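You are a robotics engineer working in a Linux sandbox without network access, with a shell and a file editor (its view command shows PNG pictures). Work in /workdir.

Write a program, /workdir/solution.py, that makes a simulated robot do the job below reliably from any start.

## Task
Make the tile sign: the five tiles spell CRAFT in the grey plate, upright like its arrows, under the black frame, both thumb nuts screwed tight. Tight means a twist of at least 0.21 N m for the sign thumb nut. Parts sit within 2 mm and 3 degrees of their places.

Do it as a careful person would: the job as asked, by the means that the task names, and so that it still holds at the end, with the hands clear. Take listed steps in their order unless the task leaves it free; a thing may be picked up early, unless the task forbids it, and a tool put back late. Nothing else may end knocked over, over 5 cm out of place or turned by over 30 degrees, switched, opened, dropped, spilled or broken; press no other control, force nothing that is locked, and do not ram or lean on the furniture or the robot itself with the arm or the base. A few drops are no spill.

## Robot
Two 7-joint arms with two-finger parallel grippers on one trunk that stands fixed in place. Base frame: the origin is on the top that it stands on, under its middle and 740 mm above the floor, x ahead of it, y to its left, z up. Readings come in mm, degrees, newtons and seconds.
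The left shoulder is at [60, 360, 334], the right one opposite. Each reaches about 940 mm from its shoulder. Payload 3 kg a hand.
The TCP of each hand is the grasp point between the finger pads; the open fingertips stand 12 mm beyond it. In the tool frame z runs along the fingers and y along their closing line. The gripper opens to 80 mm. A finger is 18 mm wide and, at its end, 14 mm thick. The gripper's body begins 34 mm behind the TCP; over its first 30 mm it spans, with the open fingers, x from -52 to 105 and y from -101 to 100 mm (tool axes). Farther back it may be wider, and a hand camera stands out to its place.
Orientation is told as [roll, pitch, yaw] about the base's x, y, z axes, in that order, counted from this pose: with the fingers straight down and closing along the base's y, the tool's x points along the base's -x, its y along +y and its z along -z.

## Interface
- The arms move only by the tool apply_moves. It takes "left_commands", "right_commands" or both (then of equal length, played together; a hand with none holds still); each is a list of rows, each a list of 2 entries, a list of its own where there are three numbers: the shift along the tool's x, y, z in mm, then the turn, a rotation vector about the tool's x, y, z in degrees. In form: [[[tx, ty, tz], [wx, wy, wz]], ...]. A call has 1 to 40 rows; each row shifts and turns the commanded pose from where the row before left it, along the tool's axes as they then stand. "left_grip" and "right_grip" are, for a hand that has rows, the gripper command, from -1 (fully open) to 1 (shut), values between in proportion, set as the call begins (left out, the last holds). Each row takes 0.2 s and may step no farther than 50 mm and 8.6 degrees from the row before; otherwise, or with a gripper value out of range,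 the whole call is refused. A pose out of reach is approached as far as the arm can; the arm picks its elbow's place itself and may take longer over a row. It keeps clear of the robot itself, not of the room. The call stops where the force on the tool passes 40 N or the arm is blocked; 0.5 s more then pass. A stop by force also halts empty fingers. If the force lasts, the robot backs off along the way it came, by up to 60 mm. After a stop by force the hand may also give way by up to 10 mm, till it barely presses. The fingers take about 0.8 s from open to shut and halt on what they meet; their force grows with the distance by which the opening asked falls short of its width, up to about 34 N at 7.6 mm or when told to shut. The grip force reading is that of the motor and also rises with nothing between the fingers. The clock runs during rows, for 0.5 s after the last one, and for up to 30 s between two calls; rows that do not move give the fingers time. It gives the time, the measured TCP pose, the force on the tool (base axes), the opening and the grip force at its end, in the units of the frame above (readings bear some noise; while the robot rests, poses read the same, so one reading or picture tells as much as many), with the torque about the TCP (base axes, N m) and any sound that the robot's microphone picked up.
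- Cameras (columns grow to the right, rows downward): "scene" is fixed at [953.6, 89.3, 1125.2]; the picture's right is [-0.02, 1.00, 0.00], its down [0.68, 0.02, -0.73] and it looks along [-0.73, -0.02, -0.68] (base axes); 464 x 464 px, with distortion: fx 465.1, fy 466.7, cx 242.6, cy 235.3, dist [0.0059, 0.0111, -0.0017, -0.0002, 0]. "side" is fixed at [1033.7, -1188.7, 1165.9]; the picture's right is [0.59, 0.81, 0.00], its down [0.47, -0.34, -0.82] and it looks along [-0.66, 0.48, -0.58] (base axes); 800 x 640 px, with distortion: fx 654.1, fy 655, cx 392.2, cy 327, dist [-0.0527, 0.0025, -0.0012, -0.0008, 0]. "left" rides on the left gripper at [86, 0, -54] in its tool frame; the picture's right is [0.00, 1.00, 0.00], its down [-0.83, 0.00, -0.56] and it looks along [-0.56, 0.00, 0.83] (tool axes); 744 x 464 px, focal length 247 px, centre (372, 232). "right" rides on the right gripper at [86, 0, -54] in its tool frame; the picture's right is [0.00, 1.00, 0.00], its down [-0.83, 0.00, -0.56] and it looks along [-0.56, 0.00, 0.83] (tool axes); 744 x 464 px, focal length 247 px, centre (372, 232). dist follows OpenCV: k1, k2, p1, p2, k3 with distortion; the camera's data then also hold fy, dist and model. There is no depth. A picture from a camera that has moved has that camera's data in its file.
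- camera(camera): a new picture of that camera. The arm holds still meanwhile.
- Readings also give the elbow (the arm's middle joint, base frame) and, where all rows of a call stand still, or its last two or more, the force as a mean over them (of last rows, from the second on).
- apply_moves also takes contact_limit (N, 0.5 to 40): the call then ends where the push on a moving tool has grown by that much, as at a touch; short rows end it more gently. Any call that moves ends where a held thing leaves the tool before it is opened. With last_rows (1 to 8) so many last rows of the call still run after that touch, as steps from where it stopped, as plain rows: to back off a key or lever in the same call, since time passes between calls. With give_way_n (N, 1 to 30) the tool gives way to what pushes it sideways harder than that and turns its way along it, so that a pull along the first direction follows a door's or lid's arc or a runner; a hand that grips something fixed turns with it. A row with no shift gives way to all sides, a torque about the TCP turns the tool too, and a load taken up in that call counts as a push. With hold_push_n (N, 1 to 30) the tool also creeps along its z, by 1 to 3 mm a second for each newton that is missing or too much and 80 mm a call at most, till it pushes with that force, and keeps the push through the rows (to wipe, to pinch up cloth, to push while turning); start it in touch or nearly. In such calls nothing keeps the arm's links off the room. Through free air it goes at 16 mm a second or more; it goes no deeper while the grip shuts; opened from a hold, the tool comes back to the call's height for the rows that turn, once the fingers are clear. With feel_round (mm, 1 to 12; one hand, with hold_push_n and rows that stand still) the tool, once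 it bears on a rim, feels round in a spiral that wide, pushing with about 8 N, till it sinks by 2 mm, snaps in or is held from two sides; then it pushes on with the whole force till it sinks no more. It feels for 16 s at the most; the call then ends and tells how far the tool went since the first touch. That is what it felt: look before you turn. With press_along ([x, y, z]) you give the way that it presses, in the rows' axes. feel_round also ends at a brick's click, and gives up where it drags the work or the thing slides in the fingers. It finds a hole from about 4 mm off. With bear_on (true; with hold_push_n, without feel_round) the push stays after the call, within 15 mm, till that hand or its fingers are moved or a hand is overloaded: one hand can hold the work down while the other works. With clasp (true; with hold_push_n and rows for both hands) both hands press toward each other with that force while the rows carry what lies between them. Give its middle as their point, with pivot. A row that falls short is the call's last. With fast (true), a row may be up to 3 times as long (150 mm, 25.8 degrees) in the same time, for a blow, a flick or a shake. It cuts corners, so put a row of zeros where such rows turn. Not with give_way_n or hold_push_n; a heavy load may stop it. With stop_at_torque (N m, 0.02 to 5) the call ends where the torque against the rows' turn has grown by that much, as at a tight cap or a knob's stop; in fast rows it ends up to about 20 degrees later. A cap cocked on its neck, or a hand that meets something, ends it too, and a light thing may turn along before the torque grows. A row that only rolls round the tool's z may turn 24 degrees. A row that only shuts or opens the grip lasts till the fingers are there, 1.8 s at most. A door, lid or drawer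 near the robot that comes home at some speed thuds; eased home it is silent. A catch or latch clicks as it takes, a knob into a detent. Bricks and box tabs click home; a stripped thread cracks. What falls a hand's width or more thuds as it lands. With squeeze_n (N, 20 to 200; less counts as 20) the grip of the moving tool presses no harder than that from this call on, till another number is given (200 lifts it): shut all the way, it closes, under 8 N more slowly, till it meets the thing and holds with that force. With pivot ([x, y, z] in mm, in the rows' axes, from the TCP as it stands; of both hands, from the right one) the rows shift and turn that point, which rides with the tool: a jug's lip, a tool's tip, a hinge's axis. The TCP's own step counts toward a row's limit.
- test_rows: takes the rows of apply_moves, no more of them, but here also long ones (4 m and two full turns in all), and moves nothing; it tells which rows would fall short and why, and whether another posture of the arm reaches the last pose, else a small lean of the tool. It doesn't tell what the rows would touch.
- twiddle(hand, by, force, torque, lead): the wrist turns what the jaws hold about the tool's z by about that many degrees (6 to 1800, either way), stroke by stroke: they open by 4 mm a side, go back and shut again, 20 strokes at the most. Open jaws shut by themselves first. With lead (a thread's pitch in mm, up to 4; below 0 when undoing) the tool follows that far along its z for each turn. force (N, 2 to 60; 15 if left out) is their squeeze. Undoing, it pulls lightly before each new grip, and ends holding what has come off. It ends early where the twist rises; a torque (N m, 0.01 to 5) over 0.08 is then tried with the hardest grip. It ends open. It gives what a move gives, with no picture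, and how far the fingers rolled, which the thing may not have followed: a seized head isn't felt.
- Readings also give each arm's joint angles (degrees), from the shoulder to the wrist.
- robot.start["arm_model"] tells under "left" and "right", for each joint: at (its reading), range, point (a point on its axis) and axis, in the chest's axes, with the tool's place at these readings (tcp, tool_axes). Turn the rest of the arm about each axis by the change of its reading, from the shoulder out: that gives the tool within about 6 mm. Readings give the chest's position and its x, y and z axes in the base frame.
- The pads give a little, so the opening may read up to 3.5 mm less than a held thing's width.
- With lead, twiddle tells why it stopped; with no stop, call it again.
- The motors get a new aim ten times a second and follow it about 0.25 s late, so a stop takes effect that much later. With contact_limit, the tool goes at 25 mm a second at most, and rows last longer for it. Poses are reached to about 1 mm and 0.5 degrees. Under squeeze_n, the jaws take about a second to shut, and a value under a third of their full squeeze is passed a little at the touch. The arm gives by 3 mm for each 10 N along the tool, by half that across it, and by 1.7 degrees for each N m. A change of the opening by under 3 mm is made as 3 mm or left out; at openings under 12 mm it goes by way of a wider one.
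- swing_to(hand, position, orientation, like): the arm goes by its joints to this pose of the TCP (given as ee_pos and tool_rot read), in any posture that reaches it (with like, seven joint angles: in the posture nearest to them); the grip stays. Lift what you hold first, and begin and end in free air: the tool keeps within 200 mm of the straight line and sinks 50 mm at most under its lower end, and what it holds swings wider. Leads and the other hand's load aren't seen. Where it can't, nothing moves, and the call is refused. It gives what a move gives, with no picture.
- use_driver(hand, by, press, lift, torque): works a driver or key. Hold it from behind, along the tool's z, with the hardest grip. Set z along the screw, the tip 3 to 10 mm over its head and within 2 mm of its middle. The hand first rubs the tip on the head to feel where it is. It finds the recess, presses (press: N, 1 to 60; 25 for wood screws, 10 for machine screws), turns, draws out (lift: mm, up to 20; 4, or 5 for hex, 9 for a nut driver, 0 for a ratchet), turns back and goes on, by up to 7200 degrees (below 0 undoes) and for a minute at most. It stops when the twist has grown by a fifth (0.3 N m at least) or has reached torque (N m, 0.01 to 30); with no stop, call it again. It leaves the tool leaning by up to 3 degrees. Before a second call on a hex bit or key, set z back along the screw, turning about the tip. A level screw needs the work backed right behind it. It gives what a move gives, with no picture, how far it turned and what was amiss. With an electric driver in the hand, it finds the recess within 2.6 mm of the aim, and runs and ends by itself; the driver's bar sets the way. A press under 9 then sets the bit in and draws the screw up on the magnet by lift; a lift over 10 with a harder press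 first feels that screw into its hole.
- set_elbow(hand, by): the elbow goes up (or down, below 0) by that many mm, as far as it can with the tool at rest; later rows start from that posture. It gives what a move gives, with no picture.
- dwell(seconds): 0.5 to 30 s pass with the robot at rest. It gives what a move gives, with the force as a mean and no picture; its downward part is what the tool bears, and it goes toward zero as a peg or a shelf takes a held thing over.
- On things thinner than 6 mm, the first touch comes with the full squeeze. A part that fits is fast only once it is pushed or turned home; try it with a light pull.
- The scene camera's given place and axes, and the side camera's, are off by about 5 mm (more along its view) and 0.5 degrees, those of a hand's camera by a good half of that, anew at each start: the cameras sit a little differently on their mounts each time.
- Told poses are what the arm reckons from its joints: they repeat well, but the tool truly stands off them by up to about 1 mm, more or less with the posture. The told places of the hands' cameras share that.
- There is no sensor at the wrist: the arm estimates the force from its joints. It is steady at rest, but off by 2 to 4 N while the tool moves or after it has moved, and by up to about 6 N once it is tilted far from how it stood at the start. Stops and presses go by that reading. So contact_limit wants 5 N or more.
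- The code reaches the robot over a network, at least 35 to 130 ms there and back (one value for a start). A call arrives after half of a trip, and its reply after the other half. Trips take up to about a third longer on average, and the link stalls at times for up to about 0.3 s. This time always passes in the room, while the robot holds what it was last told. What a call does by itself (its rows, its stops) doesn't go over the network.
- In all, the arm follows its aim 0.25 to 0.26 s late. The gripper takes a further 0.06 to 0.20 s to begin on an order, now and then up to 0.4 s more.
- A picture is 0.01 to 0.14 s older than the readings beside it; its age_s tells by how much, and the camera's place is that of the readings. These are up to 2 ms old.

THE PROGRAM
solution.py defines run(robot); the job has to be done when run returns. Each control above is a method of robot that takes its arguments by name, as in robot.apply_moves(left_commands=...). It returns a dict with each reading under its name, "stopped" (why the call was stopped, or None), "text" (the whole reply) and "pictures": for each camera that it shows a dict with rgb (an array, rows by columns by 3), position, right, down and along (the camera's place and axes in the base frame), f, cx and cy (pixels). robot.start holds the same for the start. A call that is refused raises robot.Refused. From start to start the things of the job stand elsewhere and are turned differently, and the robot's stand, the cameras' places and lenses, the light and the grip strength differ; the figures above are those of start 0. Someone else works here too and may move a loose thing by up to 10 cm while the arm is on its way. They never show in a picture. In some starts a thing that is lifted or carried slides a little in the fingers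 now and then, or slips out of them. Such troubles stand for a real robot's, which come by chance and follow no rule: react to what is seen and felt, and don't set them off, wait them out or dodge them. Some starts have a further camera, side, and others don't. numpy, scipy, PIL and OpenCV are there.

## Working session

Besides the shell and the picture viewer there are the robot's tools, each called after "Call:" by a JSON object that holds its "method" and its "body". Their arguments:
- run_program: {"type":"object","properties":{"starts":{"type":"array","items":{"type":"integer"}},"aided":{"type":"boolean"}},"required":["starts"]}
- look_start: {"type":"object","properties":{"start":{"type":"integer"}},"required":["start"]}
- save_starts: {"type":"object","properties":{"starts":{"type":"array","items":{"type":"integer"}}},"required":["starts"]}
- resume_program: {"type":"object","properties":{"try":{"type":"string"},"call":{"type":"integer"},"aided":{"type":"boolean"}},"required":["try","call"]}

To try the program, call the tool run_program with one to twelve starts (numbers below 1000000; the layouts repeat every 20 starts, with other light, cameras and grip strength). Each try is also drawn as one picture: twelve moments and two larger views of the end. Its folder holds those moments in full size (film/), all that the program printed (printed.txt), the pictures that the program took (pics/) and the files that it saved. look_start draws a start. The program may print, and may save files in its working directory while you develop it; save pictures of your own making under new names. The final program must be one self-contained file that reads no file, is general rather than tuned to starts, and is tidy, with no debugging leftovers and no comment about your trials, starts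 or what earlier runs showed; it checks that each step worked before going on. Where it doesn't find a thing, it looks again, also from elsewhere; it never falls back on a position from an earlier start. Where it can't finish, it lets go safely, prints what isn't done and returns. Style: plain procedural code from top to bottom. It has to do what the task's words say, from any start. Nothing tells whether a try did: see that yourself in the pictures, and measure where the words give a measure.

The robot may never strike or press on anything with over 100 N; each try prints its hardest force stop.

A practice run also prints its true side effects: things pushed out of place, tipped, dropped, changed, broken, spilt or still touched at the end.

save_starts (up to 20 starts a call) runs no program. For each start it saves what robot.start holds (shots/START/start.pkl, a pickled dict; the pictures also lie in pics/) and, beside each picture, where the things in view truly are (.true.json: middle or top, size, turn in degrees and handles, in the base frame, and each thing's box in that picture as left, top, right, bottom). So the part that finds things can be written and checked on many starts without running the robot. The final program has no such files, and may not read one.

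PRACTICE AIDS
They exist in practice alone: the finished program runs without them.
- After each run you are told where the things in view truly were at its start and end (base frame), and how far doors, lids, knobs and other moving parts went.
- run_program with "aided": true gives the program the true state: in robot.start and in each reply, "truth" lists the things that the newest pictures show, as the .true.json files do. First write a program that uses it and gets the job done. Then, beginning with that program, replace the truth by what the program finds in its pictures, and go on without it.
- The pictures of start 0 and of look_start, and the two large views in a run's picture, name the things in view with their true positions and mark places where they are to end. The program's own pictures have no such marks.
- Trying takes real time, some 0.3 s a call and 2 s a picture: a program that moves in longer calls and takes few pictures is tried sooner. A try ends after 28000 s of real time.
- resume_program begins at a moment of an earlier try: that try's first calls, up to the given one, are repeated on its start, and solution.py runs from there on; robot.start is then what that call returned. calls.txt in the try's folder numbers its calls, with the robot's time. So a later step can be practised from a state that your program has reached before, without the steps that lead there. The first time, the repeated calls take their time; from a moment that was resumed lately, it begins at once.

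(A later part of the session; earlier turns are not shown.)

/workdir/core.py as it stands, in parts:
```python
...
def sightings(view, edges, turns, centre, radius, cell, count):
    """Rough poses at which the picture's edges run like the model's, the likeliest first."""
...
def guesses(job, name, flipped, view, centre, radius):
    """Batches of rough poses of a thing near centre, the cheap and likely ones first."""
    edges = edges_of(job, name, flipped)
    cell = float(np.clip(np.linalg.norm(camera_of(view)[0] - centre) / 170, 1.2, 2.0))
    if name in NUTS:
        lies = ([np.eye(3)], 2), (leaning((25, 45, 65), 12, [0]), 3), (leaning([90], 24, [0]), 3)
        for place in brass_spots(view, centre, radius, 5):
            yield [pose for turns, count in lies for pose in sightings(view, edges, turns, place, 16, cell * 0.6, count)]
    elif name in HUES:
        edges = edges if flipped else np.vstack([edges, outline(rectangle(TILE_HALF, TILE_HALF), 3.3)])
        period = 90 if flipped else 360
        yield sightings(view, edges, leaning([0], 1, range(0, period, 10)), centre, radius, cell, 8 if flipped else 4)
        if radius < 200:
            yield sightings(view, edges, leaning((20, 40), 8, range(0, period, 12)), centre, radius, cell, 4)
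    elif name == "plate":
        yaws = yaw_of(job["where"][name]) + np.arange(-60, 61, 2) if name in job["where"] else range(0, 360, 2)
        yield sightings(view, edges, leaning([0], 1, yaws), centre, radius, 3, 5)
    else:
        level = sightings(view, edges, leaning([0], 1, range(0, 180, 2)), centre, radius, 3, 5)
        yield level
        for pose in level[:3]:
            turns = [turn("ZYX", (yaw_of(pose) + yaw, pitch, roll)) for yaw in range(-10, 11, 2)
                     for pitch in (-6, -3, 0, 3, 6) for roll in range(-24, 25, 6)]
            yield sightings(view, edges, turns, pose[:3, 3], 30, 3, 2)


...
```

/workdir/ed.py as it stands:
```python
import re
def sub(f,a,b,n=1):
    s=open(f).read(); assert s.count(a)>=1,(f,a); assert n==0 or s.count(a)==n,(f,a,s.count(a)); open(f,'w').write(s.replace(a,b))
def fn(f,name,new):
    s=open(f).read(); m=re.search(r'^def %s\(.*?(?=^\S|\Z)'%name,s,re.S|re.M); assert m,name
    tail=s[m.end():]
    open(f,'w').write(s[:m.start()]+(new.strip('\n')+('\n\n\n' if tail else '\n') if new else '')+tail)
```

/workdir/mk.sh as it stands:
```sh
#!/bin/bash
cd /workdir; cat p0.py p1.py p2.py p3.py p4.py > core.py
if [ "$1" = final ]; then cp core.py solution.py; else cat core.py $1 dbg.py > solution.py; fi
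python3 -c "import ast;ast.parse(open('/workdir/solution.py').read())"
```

```bash
cd /workdir && python3 - <<'E'
from ed import sub
sub('p3.py',"""            yield [pose for turns, count in lies for pose in sightings(view, edges, turns, place, 16, cell * 0.6, count)]
""","""            yield [pose for turns, count in lies
                   for pose in sightings(view, edges, turns, place, 16, cell * 0.6, count)]
""")
E
./mk.sh final && awk 'length>120 {print FILENAME": "FNR": "length}' solution.py; cmp core.py solution.py && echo same; grep -n "open(\|imwrite\|pickle\|truth\|print(" solution.py; cp solution.py bak/core_047.py
```

```text
same
1469:        print("A call was refused:", refusal)
1476:    print("Not done: " + ", ".join(left) if left else "The sign is made.")
```

Call:
{"method": "run_program", "body": {"starts": [400,401,402,403,404,405,406,407,408,409,410,411], "aided": false}}

```text
start 400: the program ran to its end; ended at 527 s after 332 calls; force stops 0; side effects: ts nut1 on the floor; picture: runs/047_start400/film.png
truly, at the start (base frame, mm): sign plate middle [345.0, 45.0, 19.0], turned 90.0 degrees; purple letter tile middle [207.0, -268.0, 20.0], turned 105.0 degrees; green letter tile middle [229.0, -355.0, 20.0], turned -165.0 degrees; yellow letter tile middle [294.0, -245.0, 20.0], turned 105.0 degrees; red letter tile middle [229.0, 299.0, 20.0], turned -6.0 degrees; blue letter tile middle [238.0, 388.0, 20.0], turned 84.0 degrees; sign frame middle [196.0, 17.0, 23.0], turned 97.0 degrees; sign thumb nut middle [351.0, -348.0, 16.0], turned 149.0 degrees; sign thumb nut middle [312.0, 401.0, 16.0], turned 23.0 degrees; right tile board middle [278.0, 339.0, 8.0], turned 84.0 degrees; left tile board middle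 [261.0, -300.0, 8.0], turned 105.0 degrees
truly, at the end (base frame, mm): sign plate middle [345.0, 45.0, 19.0], turned 90.0 degrees; purple letter tile middle [345.0, 160.0, 16.0], turned 90.0 degrees; green letter tile middle [345.0, 45.0, 16.0], turned 90.0 degrees; yellow letter tile middle [345.0, -13.0, 16.0], turned 90.0 degrees; red letter tile middle [345.0, -72.0, 16.0], turned 90.0 degrees; blue letter tile middle [345.0, 102.0, 16.0], turned 91.0 degrees; sign frame middle [346.0, 44.0, 24.0], turned 90.0 degrees; sign thumb nut middle [351.0, -348.0, 16.0], turned 149.0 degrees; sign thumb nut middle [3254.0, 1476.0, -725.0], turned -162.0 degrees; first print browser page middle [237.0, 742.0, 553.0], turned to -44.0 degrees (shut -55.0, open 55.0)
truly, parts that move: first print browser page turns from -55 (shut) to 55 (open) degrees: -44 at the start, -44 to -44 on the way, -44 at the end
Not done: first nut, second nut

start 401: the program ran to its end; ended at 619 s after 411 calls; force stops 0; side effects: none; picture: runs/047_start401/film.png
truly, at the start (base frame, mm): sign plate middle [388.0, -65.0, 19.0], turned 91.0 degrees; purple letter tile middle [259.0, -363.0, 20.0], turned 89.0 degrees; green letter tile middle [257.0, -453.0, 20.0], turned 179.0 degrees; yellow letter tile middle [349.0, -365.0, 20.0], turned 89.0 degrees; red letter tile middle [320.0, 186.0, 20.0], turned 14.0 degrees; blue letter tile middle [298.0, 273.0, 20.0], turned 104.0 degrees; sign frame middle [234.0, -89.0, 23.0], turned 93.0 degrees; sign thumb nut middle [360.0, -477.0, 16.0], turned -134.0 degrees; sign thumb nut middle [405.0, 316.0, 16.0], turned -116.0 degrees; right tile board middle [353.0, 241.0, 8.0], turned 104.0 degrees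; left tile board middle [303.0, -409.0, 8.0], turned 89.0 degrees
truly, at the end (base frame, mm): sign plate middle [388.0, -66.0, 19.0], turned 91.0 degrees; purple letter tile middle [385.0, 50.0, 16.0], turned 91.0 degrees; green letter tile middle [388.0, -66.0, 16.0], turned 91.0 degrees; yellow letter tile middle [389.0, -124.0, 16.0], turned 91.0 degrees; red letter tile middle [391.0, -182.0, 16.0], turned 91.0 degrees; blue letter tile middle [387.0, -8.0, 16.0], turned 91.0 degrees; sign frame middle [388.0, -66.0, 24.0], turned 91.0 degrees; sign thumb nut middle [392.0, -226.0, 34.0], turned -133.0 degrees; sign thumb nut middle [385.0, 94.0, 34.0], turned 146.0 degrees; first print browser page middle [287.0, 642.0, 553.0], turned to -44.0 degrees (shut -55.0, open 55.0); second print browser page middle [304.0, 707.0, 553.0], turned to -36.0 degrees (shut -55.0, open 55.0)
truly, parts that move: first print browser page turns from -55 (shut) to 55 (open) degrees: -44 at the start, -44 to -44 on the way, -44 at the end; second print browser page turns from -55 (shut) to 55 (open) degrees: -36 at the start, -36 to -36 on the way, -36 at the end
The sign is made.

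start 402: the program ran to its end; ended at 634 s after 417 calls; force stops 0; side effects: none; picture: runs/047_start402/film.png
truly, at the start (base frame, mm): sign plate middle [262.0, 41.0, 19.0], turned -93.0 degrees; purple letter tile middle [397.0, 302.0, 20.0], turned -93.0 degrees; green letter tile middle [401.0, 392.0, 20.0], turned -3.0 degrees; yellow letter tile middle [307.0, 307.0, 20.0], turned -93.0 degrees; red letter tile middle [360.0, -265.0, 20.0], turned 177.0 degrees; blue letter tile middle [355.0, -355.0, 20.0], turned -93.0 degrees; sign frame middle [410.0, 59.0, 23.0], turned -82.0 degrees; sign thumb nut middle [304.0, 434.0, 16.0], turned 41.0 degrees; sign thumb nut middle [260.0, -273.0, 16.0], turned 164.0 degrees; right tile board middle [312.0, -308.0, 8.0], turned -93.0 degrees; frame rest board middle [410.0, 59.0, 10.0], turned -82.0 degrees; left tile board middle [354.0, 349.0, 8.0], turned -93.0 degrees
truly, at the end (base frame, mm): sign plate middle [264.0, 44.0, 19.0], turned -93.0 degrees; purple letter tile middle [257.0, -72.0, 16.0], turned -93.0 degrees; green letter tile middle [264.0, 44.0, 16.0], turned -93.0 degrees; yellow letter tile middle [267.0, 101.0, 16.0], turned -93.0 degrees; red letter tile middle [270.0, 159.0, 16.0], turned -93.0 degrees; blue letter tile middle [260.0, -14.0, 16.0], turned -93.0 degrees; sign frame middle [265.0, 44.0, 24.0], turned -93.0 degrees; sign thumb nut middle [255.0, -116.0, 34.0], turned -85.0 degrees; sign thumb nut middle [273.0, 203.0, 34.0], turned -75.0 degrees; first print browser page middle [363.0, -692.0, 553.0], turned to -44.0 degrees (shut -55.0, open 55.0); second print browser page middle [346.0, -757.0, 553.0], turned to -36.0 degrees (shut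 -55.0, open 55.0)
truly, parts that move: first print browser page turns from -55 (shut) to 55 (open) degrees: -44 at the start, -44 to -44 on the way, -44 at the end; second print browser page turns from -55 (shut) to 55 (open) degrees: -36 at the start, -36 to -36 on the way, -36 at the end
The sign is made.

start 403: the program ran to its end; ended at 503 s after 325 calls; force stops 0; side effects: none; picture: runs/047_start403/film.png
truly, at the start (base frame, mm): sign plate middle [255.0, -61.0, 19.0], turned -88.0 degrees; purple letter tile middle [366.0, 195.0, 20.0], turned -99.0 degrees; green letter tile middle [380.0, 284.0, 20.0], turned -9.0 degrees; yellow letter tile middle [277.0, 209.0, 20.0], turned -99.0 degrees; red letter tile middle [368.0, -347.0, 20.0], turned 172.0 degrees; blue letter tile middle [356.0, -436.0, 20.0], turned -98.0 degrees; sign frame middle [405.0, -53.0, 23.0], turned -95.0 degrees; sign thumb nut middle [264.0, 328.0, 16.0], turned -8.0 degrees; sign thumb nut middle [257.0, -349.0, 16.0], turned -144.0 degrees; frame rest board middle [405.0, -53.0, 10.0], turned -95.0 degrees; right tile board middle [317.0, -385.0, 8.0], turned -98.0 degrees; left tile board middle [329.0, 246.0, 8.0], turned -99.0 degrees
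truly, at the end (base frame, mm): sign plate middle [255.0, -59.0, 19.0], turned -88.0 degrees; purple letter tile middle [258.0, -175.0, 16.0], turned -89.0 degrees; green letter tile middle [255.0, -59.0, 16.0], turned -88.0 degrees; yellow letter tile middle [253.0, -1.0, 16.0], turned -88.0 degrees; red letter tile middle [252.0, 57.0, 16.0], turned -89.0 degrees; blue letter tile middle [257.0, -117.0, 16.0], turned -88.0 degrees; sign frame middle [255.0, -60.0, 24.0], turned -89.0 degrees; sign thumb nut middle [251.0, 101.0, 34.0], turned -102.0 degrees; sign thumb nut middle [259.0, -219.0, 34.0], turned -174.0 degrees; first print browser page middle [363.0, -792.0, 553.0], turned to -44.0 degrees (shut -55.0, open 55.0)
truly, parts that move: first print browser page turns from -55 (shut) to 55 (open) degrees: -44 at the start, -44 to -44 on the way, -44 at the end
The sign is made.

start 404: the program ran to its end; ended at 743 s after 543 calls; force stops 0; side effects: none; picture: runs/047_start404/film.png
truly, at the start (base frame, mm): sign plate middle [252.0, 25.0, 19.0], turned -85.0 degrees; purple letter tile middle [381.0, 275.0, 20.0], turned -88.0 degrees; green letter tile middle [377.0, 365.0, 20.0], turned 2.0 degrees; yellow letter tile middle [291.0, 271.0, 20.0], turned -88.0 degrees; red letter tile middle [341.0, -274.0, 20.0], turned 179.0 degrees; blue letter tile middle [340.0, -364.0, 20.0], turned -91.0 degrees; sign frame middle [388.0, 18.0, 23.0], turned -86.0 degrees; sign thumb nut middle [390.0, 464.0, 8.0], turned 172.0 degrees; sign thumb nut middle [276.0, -261.0, 16.0], turned 122.0 degrees; right tile board middle [295.0, -319.0, 8.0], turned -91.0 degrees; frame rest board middle [388.0, 18.0, 10.0],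 turned -86.0 degrees; left tile board middle [334.0, 318.0, 8.0], turned -88.0 degrees
truly, at the end (base frame, mm): sign plate middle [252.0, 25.0, 19.0], turned -85.0 degrees; purple letter tile middle [262.0, -90.0, 16.0], turned -85.0 degrees; green letter tile middle [252.0, 25.0, 16.0], turned -85.0 degrees; yellow letter tile middle [247.0, 83.0, 16.0], turned -85.0 degrees; red letter tile middle [242.0, 141.0, 16.0], turned -85.0 degrees; blue letter tile middle [258.0, -33.0, 16.0], turned -85.0 degrees; sign frame middle [252.0, 25.0, 24.0], turned -85.0 degrees; sign thumb nut middle [266.0, -134.0, 34.0], turned -73.0 degrees; sign thumb nut middle [238.0, 185.0, 34.0], turned -113.0 degrees; first print browser page middle [363.0, -692.0, 553.0], turned to -44.0 degrees (shut -55.0, open 55.0); second print browser page middle [346.0, -757.0, 553.0], turned to -36.0 degrees (shut -55.0, open 55.0)
truly, parts that move: first print browser page turns from -55 (shut) to 55 (open) degrees: -44 at the start, -44 to -44 on the way, -44 at the end; second print browser page turns from -55 (shut) to 55 (open) degrees: -36 at the start, -36 to -36 on the way, -36 at the end
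The sign is made.

start 405: the program ran to its end; ended at 562 s after 373 calls; force stops 0; side effects: none; picture: runs/047_start405/film.png
truly, at the start (base frame, mm): sign plate middle [247.0, 31.0, 19.0], turned -91.0 degrees; purple letter tile middle [372.0, 280.0, 20.0], turned -90.0 degrees; green letter tile middle [372.0, 370.0, 20.0], turned 0.0 degrees; yellow letter tile middle [282.0, 279.0, 20.0], turned -90.0 degrees; red letter tile middle [369.0, -268.0, 20.0], turned -179.0 degrees; blue letter tile middle [370.0, -358.0, 20.0], turned -89.0 degrees; sign frame middle [383.0, 10.0, 23.0], turned -86.0 degrees; sign thumb nut middle [244.0, 404.0, 16.0], turned -130.0 degrees; sign thumb nut middle [267.0, -326.0, 16.0], turned -166.0 degrees; right tile board middle [324.0, -314.0, 8.0], turned -89.0 degrees; frame rest board middle [383.0, 10.0, 10.0], turned -86.0 degrees; left tile board middle [327.0, 324.0, 8.0], turned -90.0 degrees
truly, at the end (base frame, mm): sign plate middle [247.0, 30.0, 19.0], turned -92.0 degrees; purple letter tile middle [243.0, -87.0, 16.0], turned -92.0 degrees; green letter tile middle [247.0, 30.0, 16.0], turned -92.0 degrees; yellow letter tile middle [249.0, 87.0, 16.0], turned -92.0 degrees; red letter tile middle [250.0, 146.0, 16.0], turned -91.0 degrees; blue letter tile middle [246.0, -29.0, 16.0], turned -92.0 degrees; sign frame middle [246.0, 30.0, 24.0], turned -92.0 degrees; sign thumb nut middle [252.0, 190.0, 34.0], turned 67.0 degrees; sign thumb nut middle [242.0, -130.0, 34.0], turned 160.0 degrees; first print browser page middle [363.0, -692.0, 553.0], turned to -44.0 degrees (shut -55.0, open 55.0); second print browser page middle [346.0, -757.0, 553.0], turned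 to -36.0 degrees (shut -55.0, open 55.0)
truly, parts that move: first print browser page turns from -55 (shut) to 55 (open) degrees: -44 at the start, -44 to -44 on the way, -44 at the end; second print browser page turns from -55 (shut) to 55 (open) degrees: -36 at the start, -36 to -36 on the way, -36 at the end
The sign is made.

start 406: the program ran to its end; ended at 570 s after 369 calls; force stops 0; side effects: none; picture: runs/047_start406/film.png
truly, at the start (base frame, mm): sign plate middle [435.0, 12.0, 19.0], turned 100.0 degrees; purple letter tile middle [262.0, -245.0, 20.0], turned 68.0 degrees; green letter tile middle [228.0, -328.0, 20.0], turned 158.0 degrees; yellow letter tile middle [345.0, -279.0, 20.0], turned 68.0 degrees; red letter tile middle [290.0, 288.0, 20.0], turned -3.0 degrees; blue letter tile middle [295.0, 378.0, 20.0], turned 87.0 degrees; sign frame middle [266.0, 18.0, 23.0], turned 82.0 degrees; sign thumb nut middle [332.0, -368.0, 16.0], turned -37.0 degrees; sign thumb nut middle [421.0, 298.0, 16.0], turned 47.0 degrees; right tile board middle [338.0, 330.0, 8.0], turned 87.0 degrees; left tile board middle [286.0, -304.0, 8.0], turned 68.0 degrees
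truly, at the end (base frame, mm): sign plate middle [435.0, 12.0, 19.0], turned 100.0 degrees; purple letter tile middle [415.0, 126.0, 16.0], turned 100.0 degrees; green letter tile middle [435.0, 11.0, 16.0], turned 100.0 degrees; yellow letter tile middle [445.0, -45.0, 16.0], turned 100.0 degrees; red letter tile middle [455.0, -103.0, 16.0], turned 100.0 degrees; blue letter tile middle [425.0, 69.0, 16.0], turned 100.0 degrees; sign frame middle [435.0, 11.0, 24.0], turned 100.0 degrees; sign thumb nut middle [462.0, -146.0, 34.0], turned -115.0 degrees; sign thumb nut middle [408.0, 169.0, 34.0], turned -38.0 degrees; first print browser page middle [287.0, 742.0, 553.0], turned to -44.0 degrees (shut -55.0, open 55.0); second print browser page middle [304.0, 807.0, 553.0], turned to -36.0 degrees (shut -55.0, open 55.0)
truly, parts that move: first print browser page turns from -55 (shut) to 55 (open) degrees: -44 at the start, -44 to -44 on the way, -44 at the end; second print browser page turns from -55 (shut) to 55 (open) degrees: -36 at the start, -36 to -36 on the way, -36 at the end
The sign is made.

start 407: the program ran to its end; ended at 511 s after 322 calls; force stops 0; side effects: none; picture: runs/047_start407/film.png
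truly, at the start (base frame, mm): sign plate middle [404.0, 65.0, 19.0], turned 83.0 degrees; purple letter tile middle [285.0, -185.0, 20.0], turned 90.0 degrees; green letter tile middle [285.0, -275.0, 20.0], turned -180.0 degrees; yellow letter tile middle [375.0, -185.0, 20.0], turned 90.0 degrees; red letter tile middle [284.0, 357.0, 20.0], turned -2.0 degrees; blue letter tile middle [287.0, 447.0, 20.0], turned 88.0 degrees; sign frame middle [265.0, 79.0, 23.0], turned 93.0 degrees; sign thumb nut middle [225.0, -322.0, 8.0], turned 85.0 degrees; sign thumb nut middle [393.0, 351.0, 16.0], turned -174.0 degrees; right tile board middle [330.0, 401.0, 8.0], turned 88.0 degrees; frame rest board middle [265.0, 79.0, 10.0], turned 93.0 degrees; left tile board middle [330.0, -230.0, 8.0], turned 90.0 degrees
truly, at the end (base frame, mm): sign plate middle [406.0, 66.0, 19.0], turned 83.0 degrees; purple letter tile middle [420.0, 181.0, 16.0], turned 82.0 degrees; green letter tile middle [405.0, 66.0, 16.0], turned 83.0 degrees; yellow letter tile middle [398.0, 9.0, 16.0], turned 83.0 degrees; red letter tile middle [391.0, -49.0, 16.0], turned 83.0 degrees; blue letter tile middle [413.0, 124.0, 16.0], turned 83.0 degrees; sign frame middle [405.0, 67.0, 24.0], turned 83.0 degrees; sign thumb nut middle [385.0, -93.0, 34.0], turned 65.0 degrees; sign thumb nut middle [426.0, 225.0, 34.0], turned 83.0 degrees; first print browser page middle [287.0, 792.0, 553.0], turned to -44.0 degrees (shut -55.0, open 55.0)
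truly, parts that move: first print browser page turns from -55 (shut) to 55 (open) degrees: -44 at the start, -44 to -44 on the way, -44 at the end
The sign is made.

start 408: the program ran to its end; ended at 506 s after 336 calls; force stops 0; side effects: none; picture: runs/047_start408/film.png
truly, at the start (base frame, mm): sign plate middle [251.0, -74.0, 19.0], turned -96.0 degrees; purple letter tile middle [392.0, 194.0, 20.0], turned -81.0 degrees; green letter tile middle [378.0, 283.0, 20.0], turned 9.0 degrees; yellow letter tile middle [303.0, 180.0, 20.0], turned -81.0 degrees; red letter tile middle [365.0, -341.0, 20.0], turned 179.0 degrees; blue letter tile middle [363.0, -431.0, 20.0], turned -91.0 degrees; sign frame middle [408.0, -77.0, 23.0], turned -83.0 degrees; sign thumb nut middle [281.0, 295.0, 16.0], turned 49.0 degrees; sign thumb nut middle [291.0, -377.0, 16.0], turned 41.0 degrees; right tile board middle [319.0, -385.0, 8.0], turned -91.0 degrees; frame rest board middle [408.0, -77.0, 10.0], turned -83.0 degrees; first print browser page middle [363.0, -792.0, 553.0], turned to -44.0 degrees (shut -55.0, open 55.0); left tile board middle [340.0, 231.0, 8.0], turned -81.0 degrees
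truly, at the end (base frame, mm): sign plate middle [249.0, -76.0, 19.0], turned -96.0 degrees; purple letter tile middle [237.0, -191.0, 16.0], turned -96.0 degrees; green letter tile middle [249.0, -77.0, 16.0], turned -96.0 degrees; yellow letter tile middle [255.0, -19.0, 16.0], turned -96.0 degrees; red letter tile middle [261.0, 39.0, 16.0], turned -96.0 degrees; blue letter tile middle [243.0, -134.0, 16.0], turned -96.0 degrees; sign frame middle [249.0, -76.0, 24.0], turned -96.0 degrees; sign thumb nut middle [266.0, 83.0, 34.0], turned -54.0 degrees; sign thumb nut middle [232.0, -235.0, 34.0], turned -12.0 degrees; first print browser page middle [363.0, -792.0, 553.0], turned to -44.0 degrees (shut -55.0, open 55.0)
truly, parts that move: first print browser page turns from -55 (shut) to 55 (open) degrees: -44 at the start, -44 to -44 on the way, -44 at the end
The sign is made.

start 409: the program ran to its end; ended at 540 s after 357 calls; force stops 0; side effects: none; picture: runs/047_start409/film.png
truly, at the start (base frame, mm): sign plate middle [399.0, 38.0, 19.0], turned 87.0 degrees; purple letter tile middle [271.0, -271.0, 20.0], turned 116.0 degrees; green letter tile middle [310.0, -352.0, 20.0], turned -154.0 degrees; yellow letter tile middle [352.0, -231.0, 20.0], turned 116.0 degrees; red letter tile middle [288.0, 308.0, 20.0], turned -10.0 degrees; blue letter tile middle [303.0, 397.0, 20.0], turned 80.0 degrees; sign frame middle [274.0, 44.0, 23.0], turned 89.0 degrees; sign thumb nut middle [369.0, -381.0, 12.0], turned -143.0 degrees; sign thumb nut middle [351.0, 325.0, 16.0], turned 61.0 degrees; right tile board middle [339.0, 345.0, 8.0], turned 80.0 degrees; left tile board middle [331.0, -291.0, 8.0], turned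 116.0 degrees; frame rest board middle [274.0, 44.0, 10.0], turned 89.0 degrees
truly, at the end (base frame, mm): sign plate middle [399.0, 39.0, 19.0], turned 87.0 degrees; purple letter tile middle [405.0, 155.0, 16.0], turned 87.0 degrees; green letter tile middle [399.0, 39.0, 16.0], turned 87.0 degrees; yellow letter tile middle [396.0, -19.0, 16.0], turned 87.0 degrees; red letter tile middle [393.0, -77.0, 16.0], turned 87.0 degrees; blue letter tile middle [403.0, 97.0, 16.0], turned 87.0 degrees; sign frame middle [400.0, 40.0, 24.0], turned 87.0 degrees; sign thumb nut middle [408.0, 199.0, 34.0], turned -52.0 degrees; sign thumb nut middle [391.0, -121.0, 34.0], turned -159.0 degrees
The sign is made.

start 410: the program ran to its end; ended at 554 s after 367 calls; force stops 0; side effects: none; picture: runs/047_start410/film.png
truly, at the start (base frame, mm): sign plate middle [404.0, 119.0, 19.0], turned 92.0 degrees; purple letter tile middle [242.0, -182.0, 20.0], turned 108.0 degrees; green letter tile middle [270.0, -267.0, 20.0], turned -162.0 degrees; yellow letter tile middle [328.0, -154.0, 20.0], turned 108.0 degrees; red letter tile middle [284.0, 428.0, 20.0], turned -9.0 degrees; blue letter tile middle [299.0, 517.0, 20.0], turned 81.0 degrees; sign frame middle [239.0, 126.0, 23.0], turned 95.0 degrees; sign thumb nut middle [381.0, -237.0, 16.0], turned -144.0 degrees; sign thumb nut middle [405.0, 391.0, 16.0], turned 45.0 degrees; frame rest board middle [239.0, 126.0, 10.0], turned 95.0 degrees; right tile board middle [336.0, 466.0, 8.0], turned 81.0 degrees; left tile board middle [299.0, -211.0, 8.0], turned 108.0 degrees; first print browser page middle [287.0, 842.0, 553.0], turned to -44.0 degrees (shut -55.0, open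 55.0)
truly, at the end (base frame, mm): sign plate middle [401.0, 119.0, 19.0], turned 92.0 degrees; purple letter tile middle [397.0, 235.0, 16.0], turned 92.0 degrees; green letter tile middle [401.0, 120.0, 16.0], turned 92.0 degrees; yellow letter tile middle [402.0, 62.0, 16.0], turned 92.0 degrees; red letter tile middle [404.0, 4.0, 16.0], turned 92.0 degrees; blue letter tile middle [399.0, 178.0, 16.0], turned 92.0 degrees; sign frame middle [400.0, 120.0, 24.0], turned 92.0 degrees; sign thumb nut middle [406.0, -40.0, 34.0], turned -171.0 degrees; sign thumb nut middle [396.0, 279.0, 34.0], turned -86.0 degrees
truly, parts that move: first print browser page turns from -55 (shut) to 55 (open) degrees: -44 at the start, -44 to -44 on the way, -44 at the end
The sign is made.

start 411: the program ran to its end; ended at 518 s after 356 calls; force stops 0; side effects: none; picture: runs/047_start411/film.png
truly, at the start (base frame, mm): sign plate middle [403.0, 73.0, 19.0], turned 98.0 degrees; purple letter tile middle [275.0, -203.0, 20.0], turned 78.0 degrees; green letter tile middle [257.0, -291.0, 20.0], turned 168.0 degrees; yellow letter tile middle [363.0, -222.0, 20.0], turned 78.0 degrees; red letter tile middle [285.0, 347.0, 20.0], turned -4.0 degrees; blue letter tile middle [292.0, 437.0, 20.0], turned 86.0 degrees; sign frame middle [252.0, 64.0, 23.0], turned 86.0 degrees; sign thumb nut middle [318.0, -316.0, 16.0], turned 2.0 degrees; sign thumb nut middle [374.0, 395.0, 16.0], turned -19.0 degrees; right tile board middle [333.0, 389.0, 8.0], turned 86.0 degrees
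truly, at the end (base frame, mm): sign plate middle [404.0, 73.0, 19.0], turned 97.0 degrees; purple letter tile middle [390.0, 188.0, 16.0], turned 97.0 degrees; green letter tile middle [404.0, 72.0, 16.0], turned 97.0 degrees; yellow letter tile middle [412.0, 15.0, 16.0], turned 97.0 degrees; red letter tile middle [419.0, -43.0, 16.0], turned 98.0 degrees; blue letter tile middle [397.0, 130.0, 16.0], turned 98.0 degrees; sign frame middle [404.0, 73.0, 24.0], turned 97.0 degrees; sign thumb nut middle [425.0, -86.0, 34.0], turned -21.0 degrees; sign thumb nut middle [384.0, 232.0, 34.0], turned -140.0 degrees; first print browser page middle [287.0, 792.0, 553.0], turned to -44.0 degrees (shut -55.0, open 55.0)
truly, parts that move: first print browser page turns from -55 (shut) to 55 (open) degrees: -44 at the start, -44 to -44 on the way, -44 at the end
The sign is made.
```

View /workdir/runs/047_start400/film.png

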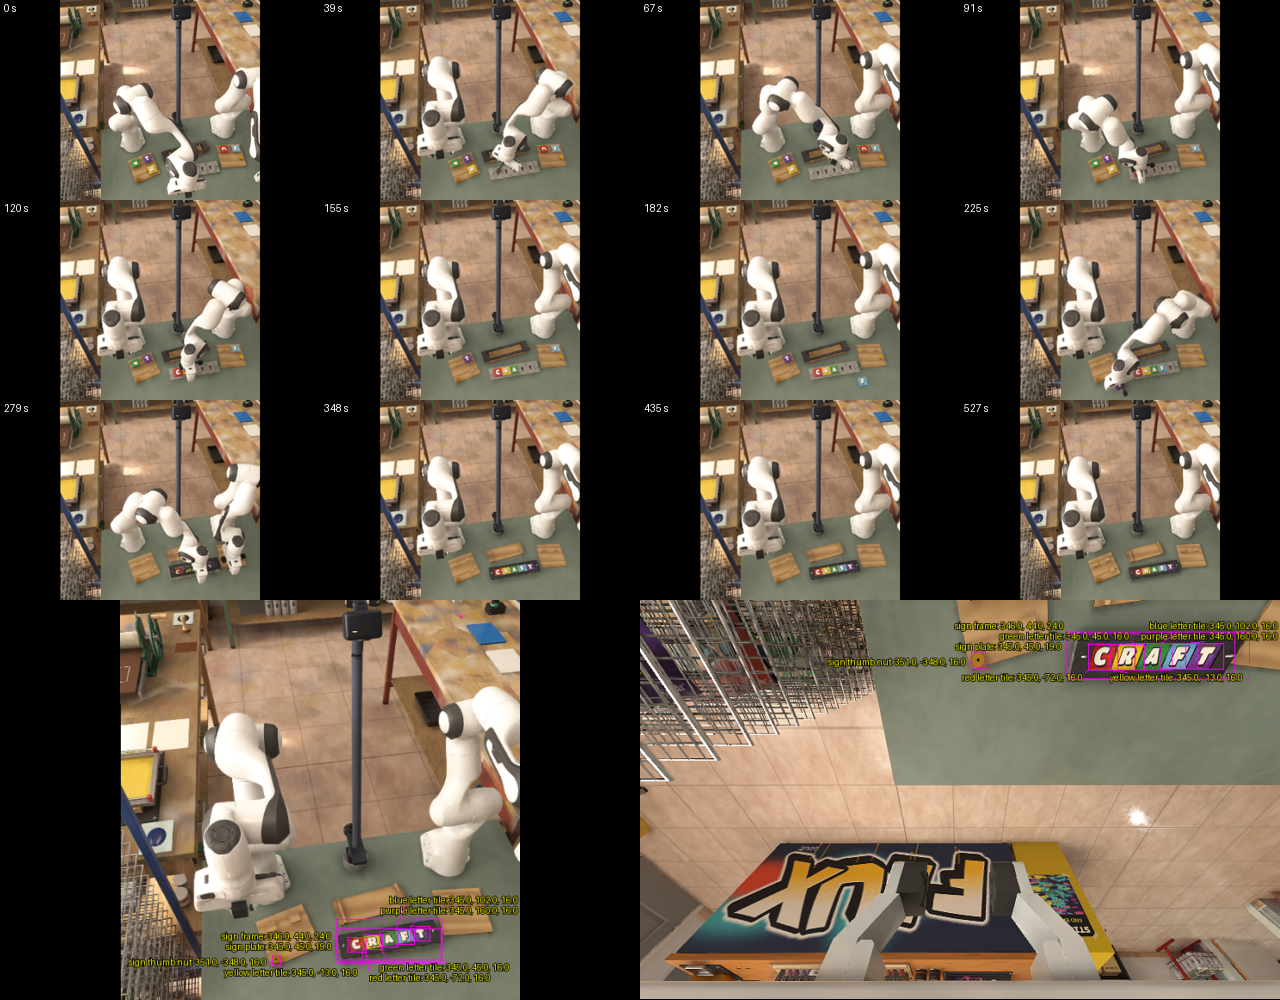

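```bash
cd /workdir && ls runs/047_start400 runs/047_start400/film; wc -l runs/047_start400/calls.txt; sed -n '215,300p' runs/047_start400/calls.txt | cut -c1-260; ls runs/047_start400/pics | grep png | tr '\n' ' '
```

```text
runs/047_start400:
calls.txt
film
film.png
pics
printed.txt
solution.py

runs/047_start400/film:
00_0s.png
01_39s.png
02_67s.png
03_91s.png
04_120s.png
05_155s.png
06_182s.png
07_225s.png
08_279s.png
09_348s.png
10_435s.png
11_527s.png
330 runs/047_start400/calls.txt
215 281.5 s apply_moves
216 282.4 s apply_moves
217 283.2 s apply_moves
218 284.1 s apply_moves
219 284.9 s apply_moves
220 285.9 s apply_moves
221 287.4 s apply_moves
222 287.4 s camera
223 289.7 s apply_moves
224 290.6 s apply_moves
225 291.6 s apply_moves
226 292.6 s apply_moves
227 295.1 s swing_to
228 296.2 s apply_moves
229 299.1 s swing_to
230 299.1 s camera
231 303.7 s swing_to
232 303.7 s test_rows
233 304.9 s apply_moves
234 309.3 s swing_to
235 309.3 s test_rows
236 310.5 s apply_moves
237 310.5 s camera
238 311.2 s test_rows
239 312.7 s apply_moves
240 312.8 s test_rows
241 313.7 s apply_moves
242 315.1 s apply_moves
243 316.2 s apply_moves
244 317.7 s apply_moves
245 319.6 s swing_to
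246 320.5 s apply_moves
247 321.5 s apply_moves
248 321.6 s camera
249 325.6 s swing_to
250 325.6 s camera
251 326.3 s test_rows
252 329.1 s apply_moves
253 329.1 s camera
254 331.7 s swing_to
255 331.8 s camera
256 338.6 s swing_to
257 342.5 s swing_to
258 342.6 s camera
259 348.4 s swing_to
260 350.2 s swing_to
261 350.3 s camera
262 353.8 s swing_to
263 355.6 s swing_to
264 355.6 s camera
265 359.4 s swing_to
266 362.7 s swing_to
267 362.7 s camera
268 367.4 s swing_to
269 370.8 s swing_to
270 370.8 s camera
271 376.0 s swing_to
272 378.6 s swing_to
273 378.7 s camera
274 382.7 s swing_to
275 382.7 s camera
276 386.7 s swing_to
277 390.6 s swing_to
278 390.6 s camera
279 394.6 s swing_to
280 397.0 s swing_to
281 397.1 s camera
282 401.1 s swing_to
283 406.3 s swing_to
284 406.4 s camera
285 413.3 s swing_to
286 413.3 s camera
287 417.9 s swing_to
288 418.0 s camera
289 420.4 s swing_to
290 420.5 s camera
291 427.1 s swing_to
292 428.8 s swing_to
293 428.8 s camera
294 435.2 s swing_to
295 439.1 s swing_to
296 439.2 s camera
297 445.2 s swing_to
298 447.0 s swing_to
299 447.0 s camera
300 450.2 s swing_to
000_left.png 000_right.png 000_scene.png 000_side.png 004_left.png 007_right.png 011_left.png 014_left.png 017_left.png 019_left.png 023_right.png 026_right.png 028_right.png 031_right.png 038_right.png 049_right.png 056_right.png 065_left.png 076_left.png 079_left.png 088_left.png 096_left.png 107_left.png 113_left.png 122_right.png 137_right.png 146_left.png 156_left.png 159_left.png 168_left.png 175_left.png 191_left.png 200_right.png 209_right.png 218_right.png 223_right.png 238_left.png 241_left.png 245_left.png 253_left.png 262_right.png 269_left.png 283_left.png 285_left.png 289_left.png 291_left.png 294_right.png 298_left.png 301_right.png 304_left.png 308_right.png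 311_left.png 313_right.png 317_left.png 320_right.png 323_left.png 326_right.png 328_left.png 330_right.png 333_left.png 337_right.png 340_left.png 343_right.png 347_left.png 350_right.png 353_left.png 355_right.png 359_left.png 362_right.png 365_left.png 368_right.png 370_left.png 372_right.png 
```

```bash
cd /workdir && python3 - <<'E'
import cv2, numpy as np, json
d='runs/047_start400/pics/'
names=['269_left','283_left','285_left','289_left']
ims=[cv2.imread(d+n+'.png') for n in names]
for n,i in zip(names,ims):
    cv2.putText(i,n,(10,25),0,0.8,(0,255,255),2)
    print(n, open(d+n+'.json').read()[:400].replace('\n',' '))
cv2.imwrite('/tmp/m400.png',np.vstack([np.hstack(ims[:2]),np.hstack(ims[2:])]))
E
cat dbg.py | head -80; cat res.py | head -60
```

```text
269_left {"position": [386.1, 444.3, 120.1], "right": [0.4986, -0.8668, -0.0011], "down": [-0.7156, -0.4124, 0.5638], "along": [-0.4891, -0.2803, -0.826], "f": 247.1, "cx": 372.0, "cy": 232.0, "age_s": 0.097}
283_left {"position": [499.5, 312.3, 241.1], "right": [0.4094, -0.8994, 0.1537], "down": [-0.8933, -0.3608, 0.268], "along": [-0.1855, -0.247, -0.9511], "f": 247.1, "cx": 372.0, "cy": 232.0, "age_s": 0.107}
285_left {"position": [451.4, 340.2, 240.9], "right": [0.9517, -0.2671, 0.1511], "down": [-0.2997, -0.9151, 0.2698], "along": [0.0662, -0.302, -0.951], "f": 247.1, "cx": 372.0, "cy": 232.0, "age_s": 0.103}
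289_left {"position": [509.0, 309.7, 287.9], "right": [0.4082, -0.8995, 0.156], "down": [-0.8939, -0.3592, 0.2682], "along": [-0.1852, -0.2489, -0.9506], "f": 247.1, "cx": 372.0, "cy": 232.0, "age_s": 0.11}


# ---- debug wrapper
import pickle as _pk, time as _time
np.set_printoptions(suppress=True, linewidth=200, precision=2)
_D = {'depth': 0, 'n': 0, 'calls': 0, 'job': None}
def _f(x):
    if isinstance(x, np.ndarray) and x.shape == (4, 4):
        if x[2, 2] < 0: return 'T[%.1f %.1f %.1f|%.1f t%.1f]' % (*x[:3, 3], heading(x), 180 - tilt_of(x))
        return 'P[%.1f %.1f %.1f|%.1f t%.1f]' % (*x[:3, 3], yaw_of(x), tilt_of(x))
    if isinstance(x, np.ndarray): return str(x) if x.size < 9 else 'arr'
    if isinstance(x, dict): return 'v%d' % x.get('id', -1) if 'image' in x else ''
    if isinstance(x, (list, tuple)): return '(' + ' '.join(_f(y) for y in x) + ')'
    if isinstance(x, float): return '%.2f' % x
    return '' if callable(x) else str(x)[:70]
def _trace(name, enter=False, extra=None):
    fn = globals().get(name)
    if fn is None: return
    def w(*a, **k):
        if enter: print(' ' * _D['depth'] + '>' + name, ' '.join(_f(x) for x in a))
        _D['depth'] += 1
        try: r = fn(*a, **k)
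        finally: _D['depth'] -= 1
        print(' ' * _D['depth'] + name, '' if enter else ' '.join(_f(x) for x in a), '=', _f(r), extra(*a) if extra else '')
        return r
    globals()[name] = w
def _tn(r): return [(x['centre'][2], x['yaw']) for x in r.get('truth') or [] if 'nut' in x['name'] and x['centre'][2] > 28]
_act = act
def act(job, control, **k):
    _D['job'] = job; _D['calls'] += 1
    try: r = _act(job, control, **k)
    except job['robot'].Refused as e:
        print(' ' * _D['depth'] + '#%d REFUSED' % _D['calls'], control, e); raise
    if control == 'test_rows':
        if 'fall short' in r['text'] and 'another posture' not in r['text'] or 'fall short' in r['text'] and len(list(k.values())[0]) > 1: print(' ' * _D['depth'] + '#%d test' % _D['calls'], r['text'][:170])
    elif control != 'camera':
        h = k.get('hand') or ('left' if 'left_commands' in k else 'right')
        snd = [l for l in r['text'].split('\n') if 'sound' in l or 'heard' in l or 'micro' in l]
        print(' ' * _D['depth'] + '#%d %.0fs %s %s' % (_D['calls'], r['clock'], h[0], control[:5]), _f(tool_pose(job, h)), 'w%.1f' % opening(job, h), 'q', np.round(r[h + '_joint angles']).astype(int), 'E', np.round(r[h + '_elbow']).astype(int), 'F', r[h + '_ft_force'], 'M%.2f' % r[h + '_moment'][2], 'G%.0f' % r[h + '_gripper_force'], _tn(r) if 'stop_at_torque' in k or k.get(h + '_grip') == 1 else '', ('STOP ' + r['stopped'][:110]) if r['stopped'] else '', *snd)
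        if control == 'twiddle': print('   TW', k, r[h + '_moment'], [l for l in r['text'].split('\n') if not l.startswith(('left_', 'right_', 'chest', 'clock'))])
    return r
_look = look
def look(job, hand):
    v = _look(job, hand); v['id'] = _D['calls']
    tr = job['now'].get('truth')
    _pk.dump(dict({k: x for k, x in v.items() if k not in ('image', 'free')}, hand=hand, opening=opening(job, hand), job={k: x for k, x in job.items() if k not in ('robot', 'now', 'bare', 'surveys')}, n=_D['calls'], jpg=cv2.imencode('.png', np.round(v['image']).astype(np.uint8))[1], truth=tr), open('v%03d.pkl' % _D['calls'], 'wb'))
    return v
for _n in ('bring', 'pick_up', 'survey', 'set_down', 'lay_tile', 'lay_frame', 'set_nut', 'tighten', 'screw_down', 'turn_over'): _trace(_n, True)
for _n in ('spot', 'choose_grasp', 'check_tile', 'check_frame', 'check_nut', 'twist_borne', 'see_on_stud', 'sink', 'line_up', 'sight_load'): _trace(_n)
_trace('calibrate', True, lambda job, hand: (job['mount'][hand], _f(job['where'].get('plate'))))
_trace('see_frame_in_hand', False, lambda job, hand: _f(job['grasp'][hand]) + _f(held_pose(job, hand)) + str([(x['centre'], x['yaw'], x['tilt']) for x in job['now'].get('truth') or [] if x['name'] in ('sign frame', 'sign plate')]))
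_trace('see_in_hand', False, lambda job, hand, v: _f(job['grasp'][hand]))
_trace('see_plate', False, lambda job, *a: _f(job['where'].get('plate')))
_fit = fit
def fit(*a, **k):
    import sys
    r = _fit(*a, **k); who = sys._getframe(1).f_code.co_name
    if who not in ('refine', '<listcomp>'): print(' ' * _D['depth'] + 'fit', who, _f(a[2]), _f(r[0]), '%.2f' % r[2], r[3])
    return r
_run = run
def run(robot):
    t = _time.time()
    try: _run(robot)
    finally:
        job = _D['job']
        if job: _pk.dump({k: x for k, x in job.items() if k not in ('robot', 'now', 'surveys')}, open('job.pkl', 'wb'))
        print(('.' + ' ' * 5) * 0 + ' ' * 3000)
        print('END', job and job['done'], job and job['screwed'], _D['calls'], 'calls', int(_time.time() - t), 's')
# usage: res.py RUN (end | viewcall) [code]  -> builds a solution.py that resumes
import sys,pickle,glob,base64,zlib,subprocess
run=glob.glob('/workdir/runs/%03d_*'%int(sys.argv[1]))[0] if sys.argv[1].isdigit() else '/workdir/runs/'+sys.argv[1]
end=pickle.load(open(run+'/job.pkl','rb'))
job=end if sys.argv[2]=='end' else dict(pickle.load(open(run+'/v%03d.pkl'%int(sys.argv[2]),'rb'))['job'],bare=end['bare'])
code=sys.argv[3] if len(sys.argv)>3 else 'work(job)'
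blob=base64.b64encode(zlib.compress(pickle.dumps(job))).decode()
open('/workdir/x_res.py','w').write(f'''

def run(robot):
    import pickle,base64,zlib
    job=begin(robot) if 'left_ee_pos' in robot.start else begin(type('R',(),dict(start=robot.dwell(seconds=0.5))))
    job['robot']=robot
    job.update(pickle.loads(zlib.decompress(base64.b64decode("{blob}"))))
'''+''.join('    '+l+'\n' for l in code.split('\n')))
subprocess.run(['/workdir/mk.sh','x_res.py'])
```

View /tmp/m400.png

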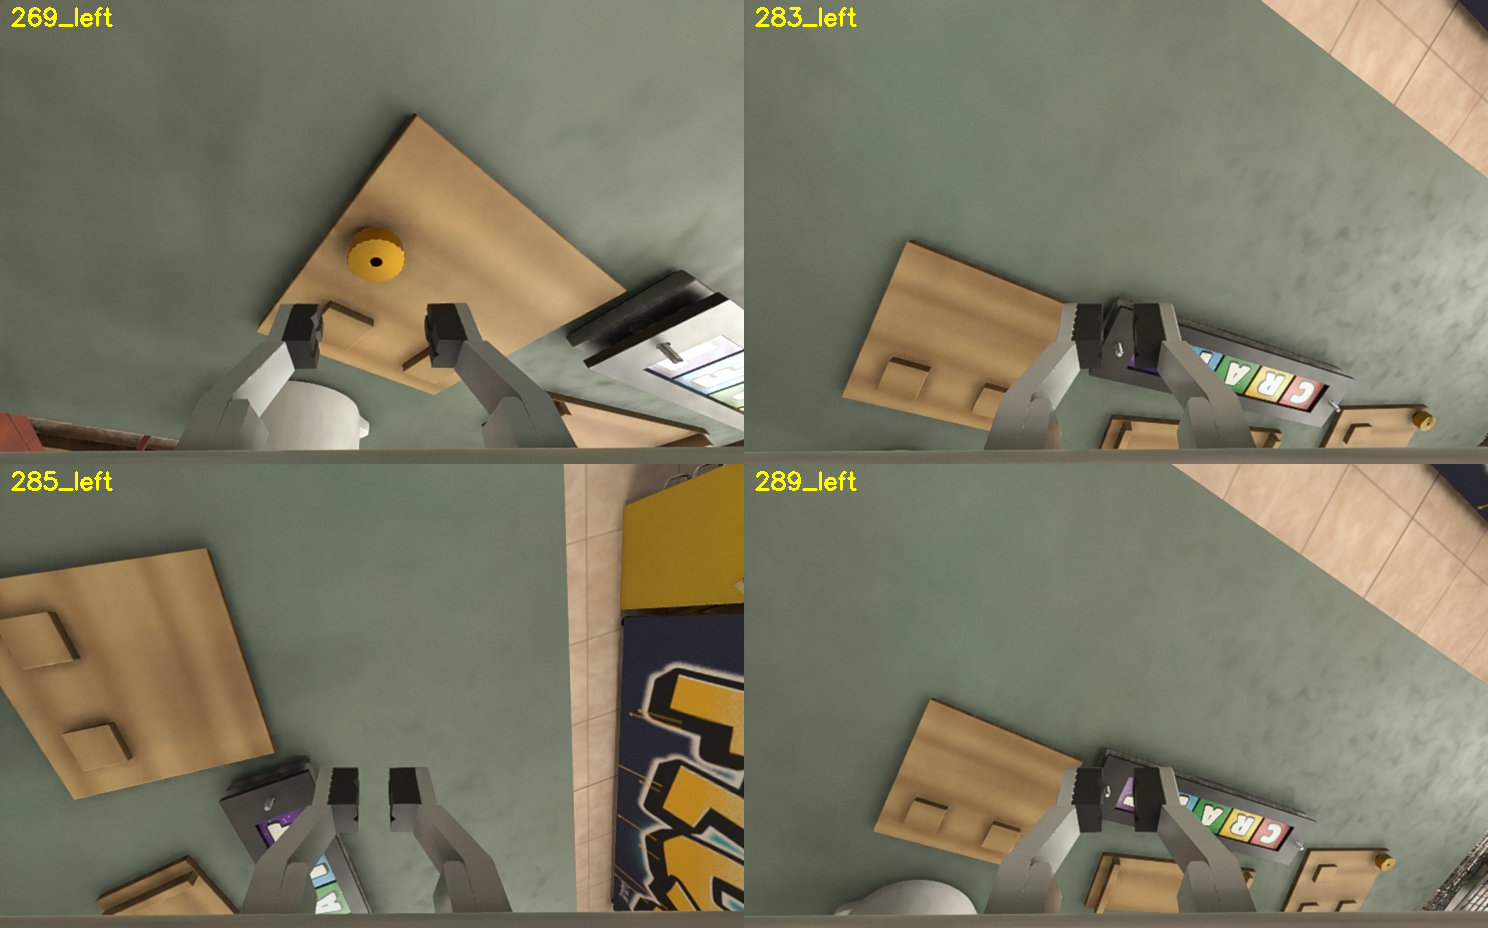

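```bash
cd /workdir && python3 - <<'E'
import glob,re
for run in ('039','044'):
  for d in sorted(glob.glob(f'runs/{run}_*')):
    L=open(d+'/printed.txt').read().split('\n')
    out=[]
    i=0
    while i<len(L):
        if '>set_nut' in L[i]:
            # previous motion line
            j=i
            while not re.search(r'#\d+ \d+s',L[j]): j-=1
            k=i+1; mv=[]
            while 'sight_load' not in L[k] and 'see_in_hand' not in L[k]:
                m=re.search(r'#\d+ (\d+)s (\w) (\w+) T\[(\S+) (\S+) (\S+)\|(\S+) t(\S+)\] w(\S+) q \[(.*?)\]',L[k])
                if m: mv.append(m[3][:2]+('!' if float(m[9])<20 else ''))
                k+=1
            m=re.search(r'#\d+ (\d+)s (\w) (\w+) T\[(\S+) (\S+) (\S+)\|(\S+) t(\S+)\] w(\S+) q \[(.*?)\]',L[j])
            x,y=float(m[4]),float(m[5]); s=360 if m[2]=='l' else -360
            q=list(map(int,m[10].split()))
            out.append('%s r%.0f q5=%d q4=%d %s'%(m[2],((x-60)**2+(y-s)**2)**.5,q[4],q[3],','.join(mv)))
        i+=1
    print(d[5:],' | '.join(out))
E
```

```text
039_start143 r r717 q5=-6 q4=82 ap | l r735 q5=-10 q4=76 ap
039_start144 l r346 q5=6 q4=162 ap | l r659 q5=-2 q4=100 ap,sw,sw,sw,ap
039_start149 r r744 q5=-3 q4=72 ap | r r436 q5=8 q4=147 ap
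039_start152 l r286 q5=-130 q4=149 ap,sw,sw,sw,sw,ap | l r694 q5=-3 q4=90 ap
039_start157 l r356 q5=0 q4=161 ap | r r351 q5=-1 q4=162 ap
039_start158 l r719 q5=-11 q4=82 ap | r r694 q5=2 q4=89 ap
039_start162 l r254 q5=-116 q4=158 ap,sw,sw,sw,ap | l r664 q5=-3 q4=98 ap! | r r617 q5=-2 q4=110 ap
039_start167 l r334 q5=4 q4=165 ap | l r701 q5=-25 q4=86 ap
039_start169 r r745 q5=-3 q4=72 ap | r r433 q5=-19 q4=146 ap
039_start179 l r342 q5=-7 q4=163 ap | r r454 q5=-1 q4=143 ap
039_start180 l r254 q5=-114 q4=159 ap,sw,sw,sw,ap | l r766 q5=-2 q4=62 ap
039_start198 l r717 q5=-15 q4=82 ap | r r605 q5=-2 q4=113 ap
044_start312 l r324 q5=4 q4=166 ap | l r694 q5=-2 q4=90 ap
044_start313 l r317 q5=5 q4=167 ap | l r683 q5=-4 q4=93 ap
044_start314 r r698 q5=-4 q4=89 ap | l r699 q5=-2 q4=88 ap
044_start315 r r710 q5=-4 q4=85 ap | l r729 q5=-8 q4=78 ap
044_start316 r r749 q5=-4 q4=70 ap | r r349 q5=3 q4=162 ap
044_start317 l r356 q5=9 q4=161 ap | r r351 q5=-3 q4=162 ap
044_start318 l r718 q5=-8 q4=82 ap | r r694 q5=0 q4=90 ap! | r r608 q5=-2 q4=112 ap
044_start319 l r340 q5=-4 q4=164 ap | r r477 q5=-4 q4=139 ap
044_start320 l r256 q5=-116 q4=158 ap,sw,sw,sw,ap | l r766 q5=-3 q4=62 ap
044_start321 l r348 q5=-3 q4=162 ap | r r321 q5=4 q4=167 ap
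044_start322 l r256 q5=-117 q4=158 ap,sw,sw,sw,ap | l r664 q5=-2 q4=98 ap,sw,sw,sw,ap
044_start323 r r717 q5=-4 q4=82 ap | l r737 q5=-17 q4=75 ap
```

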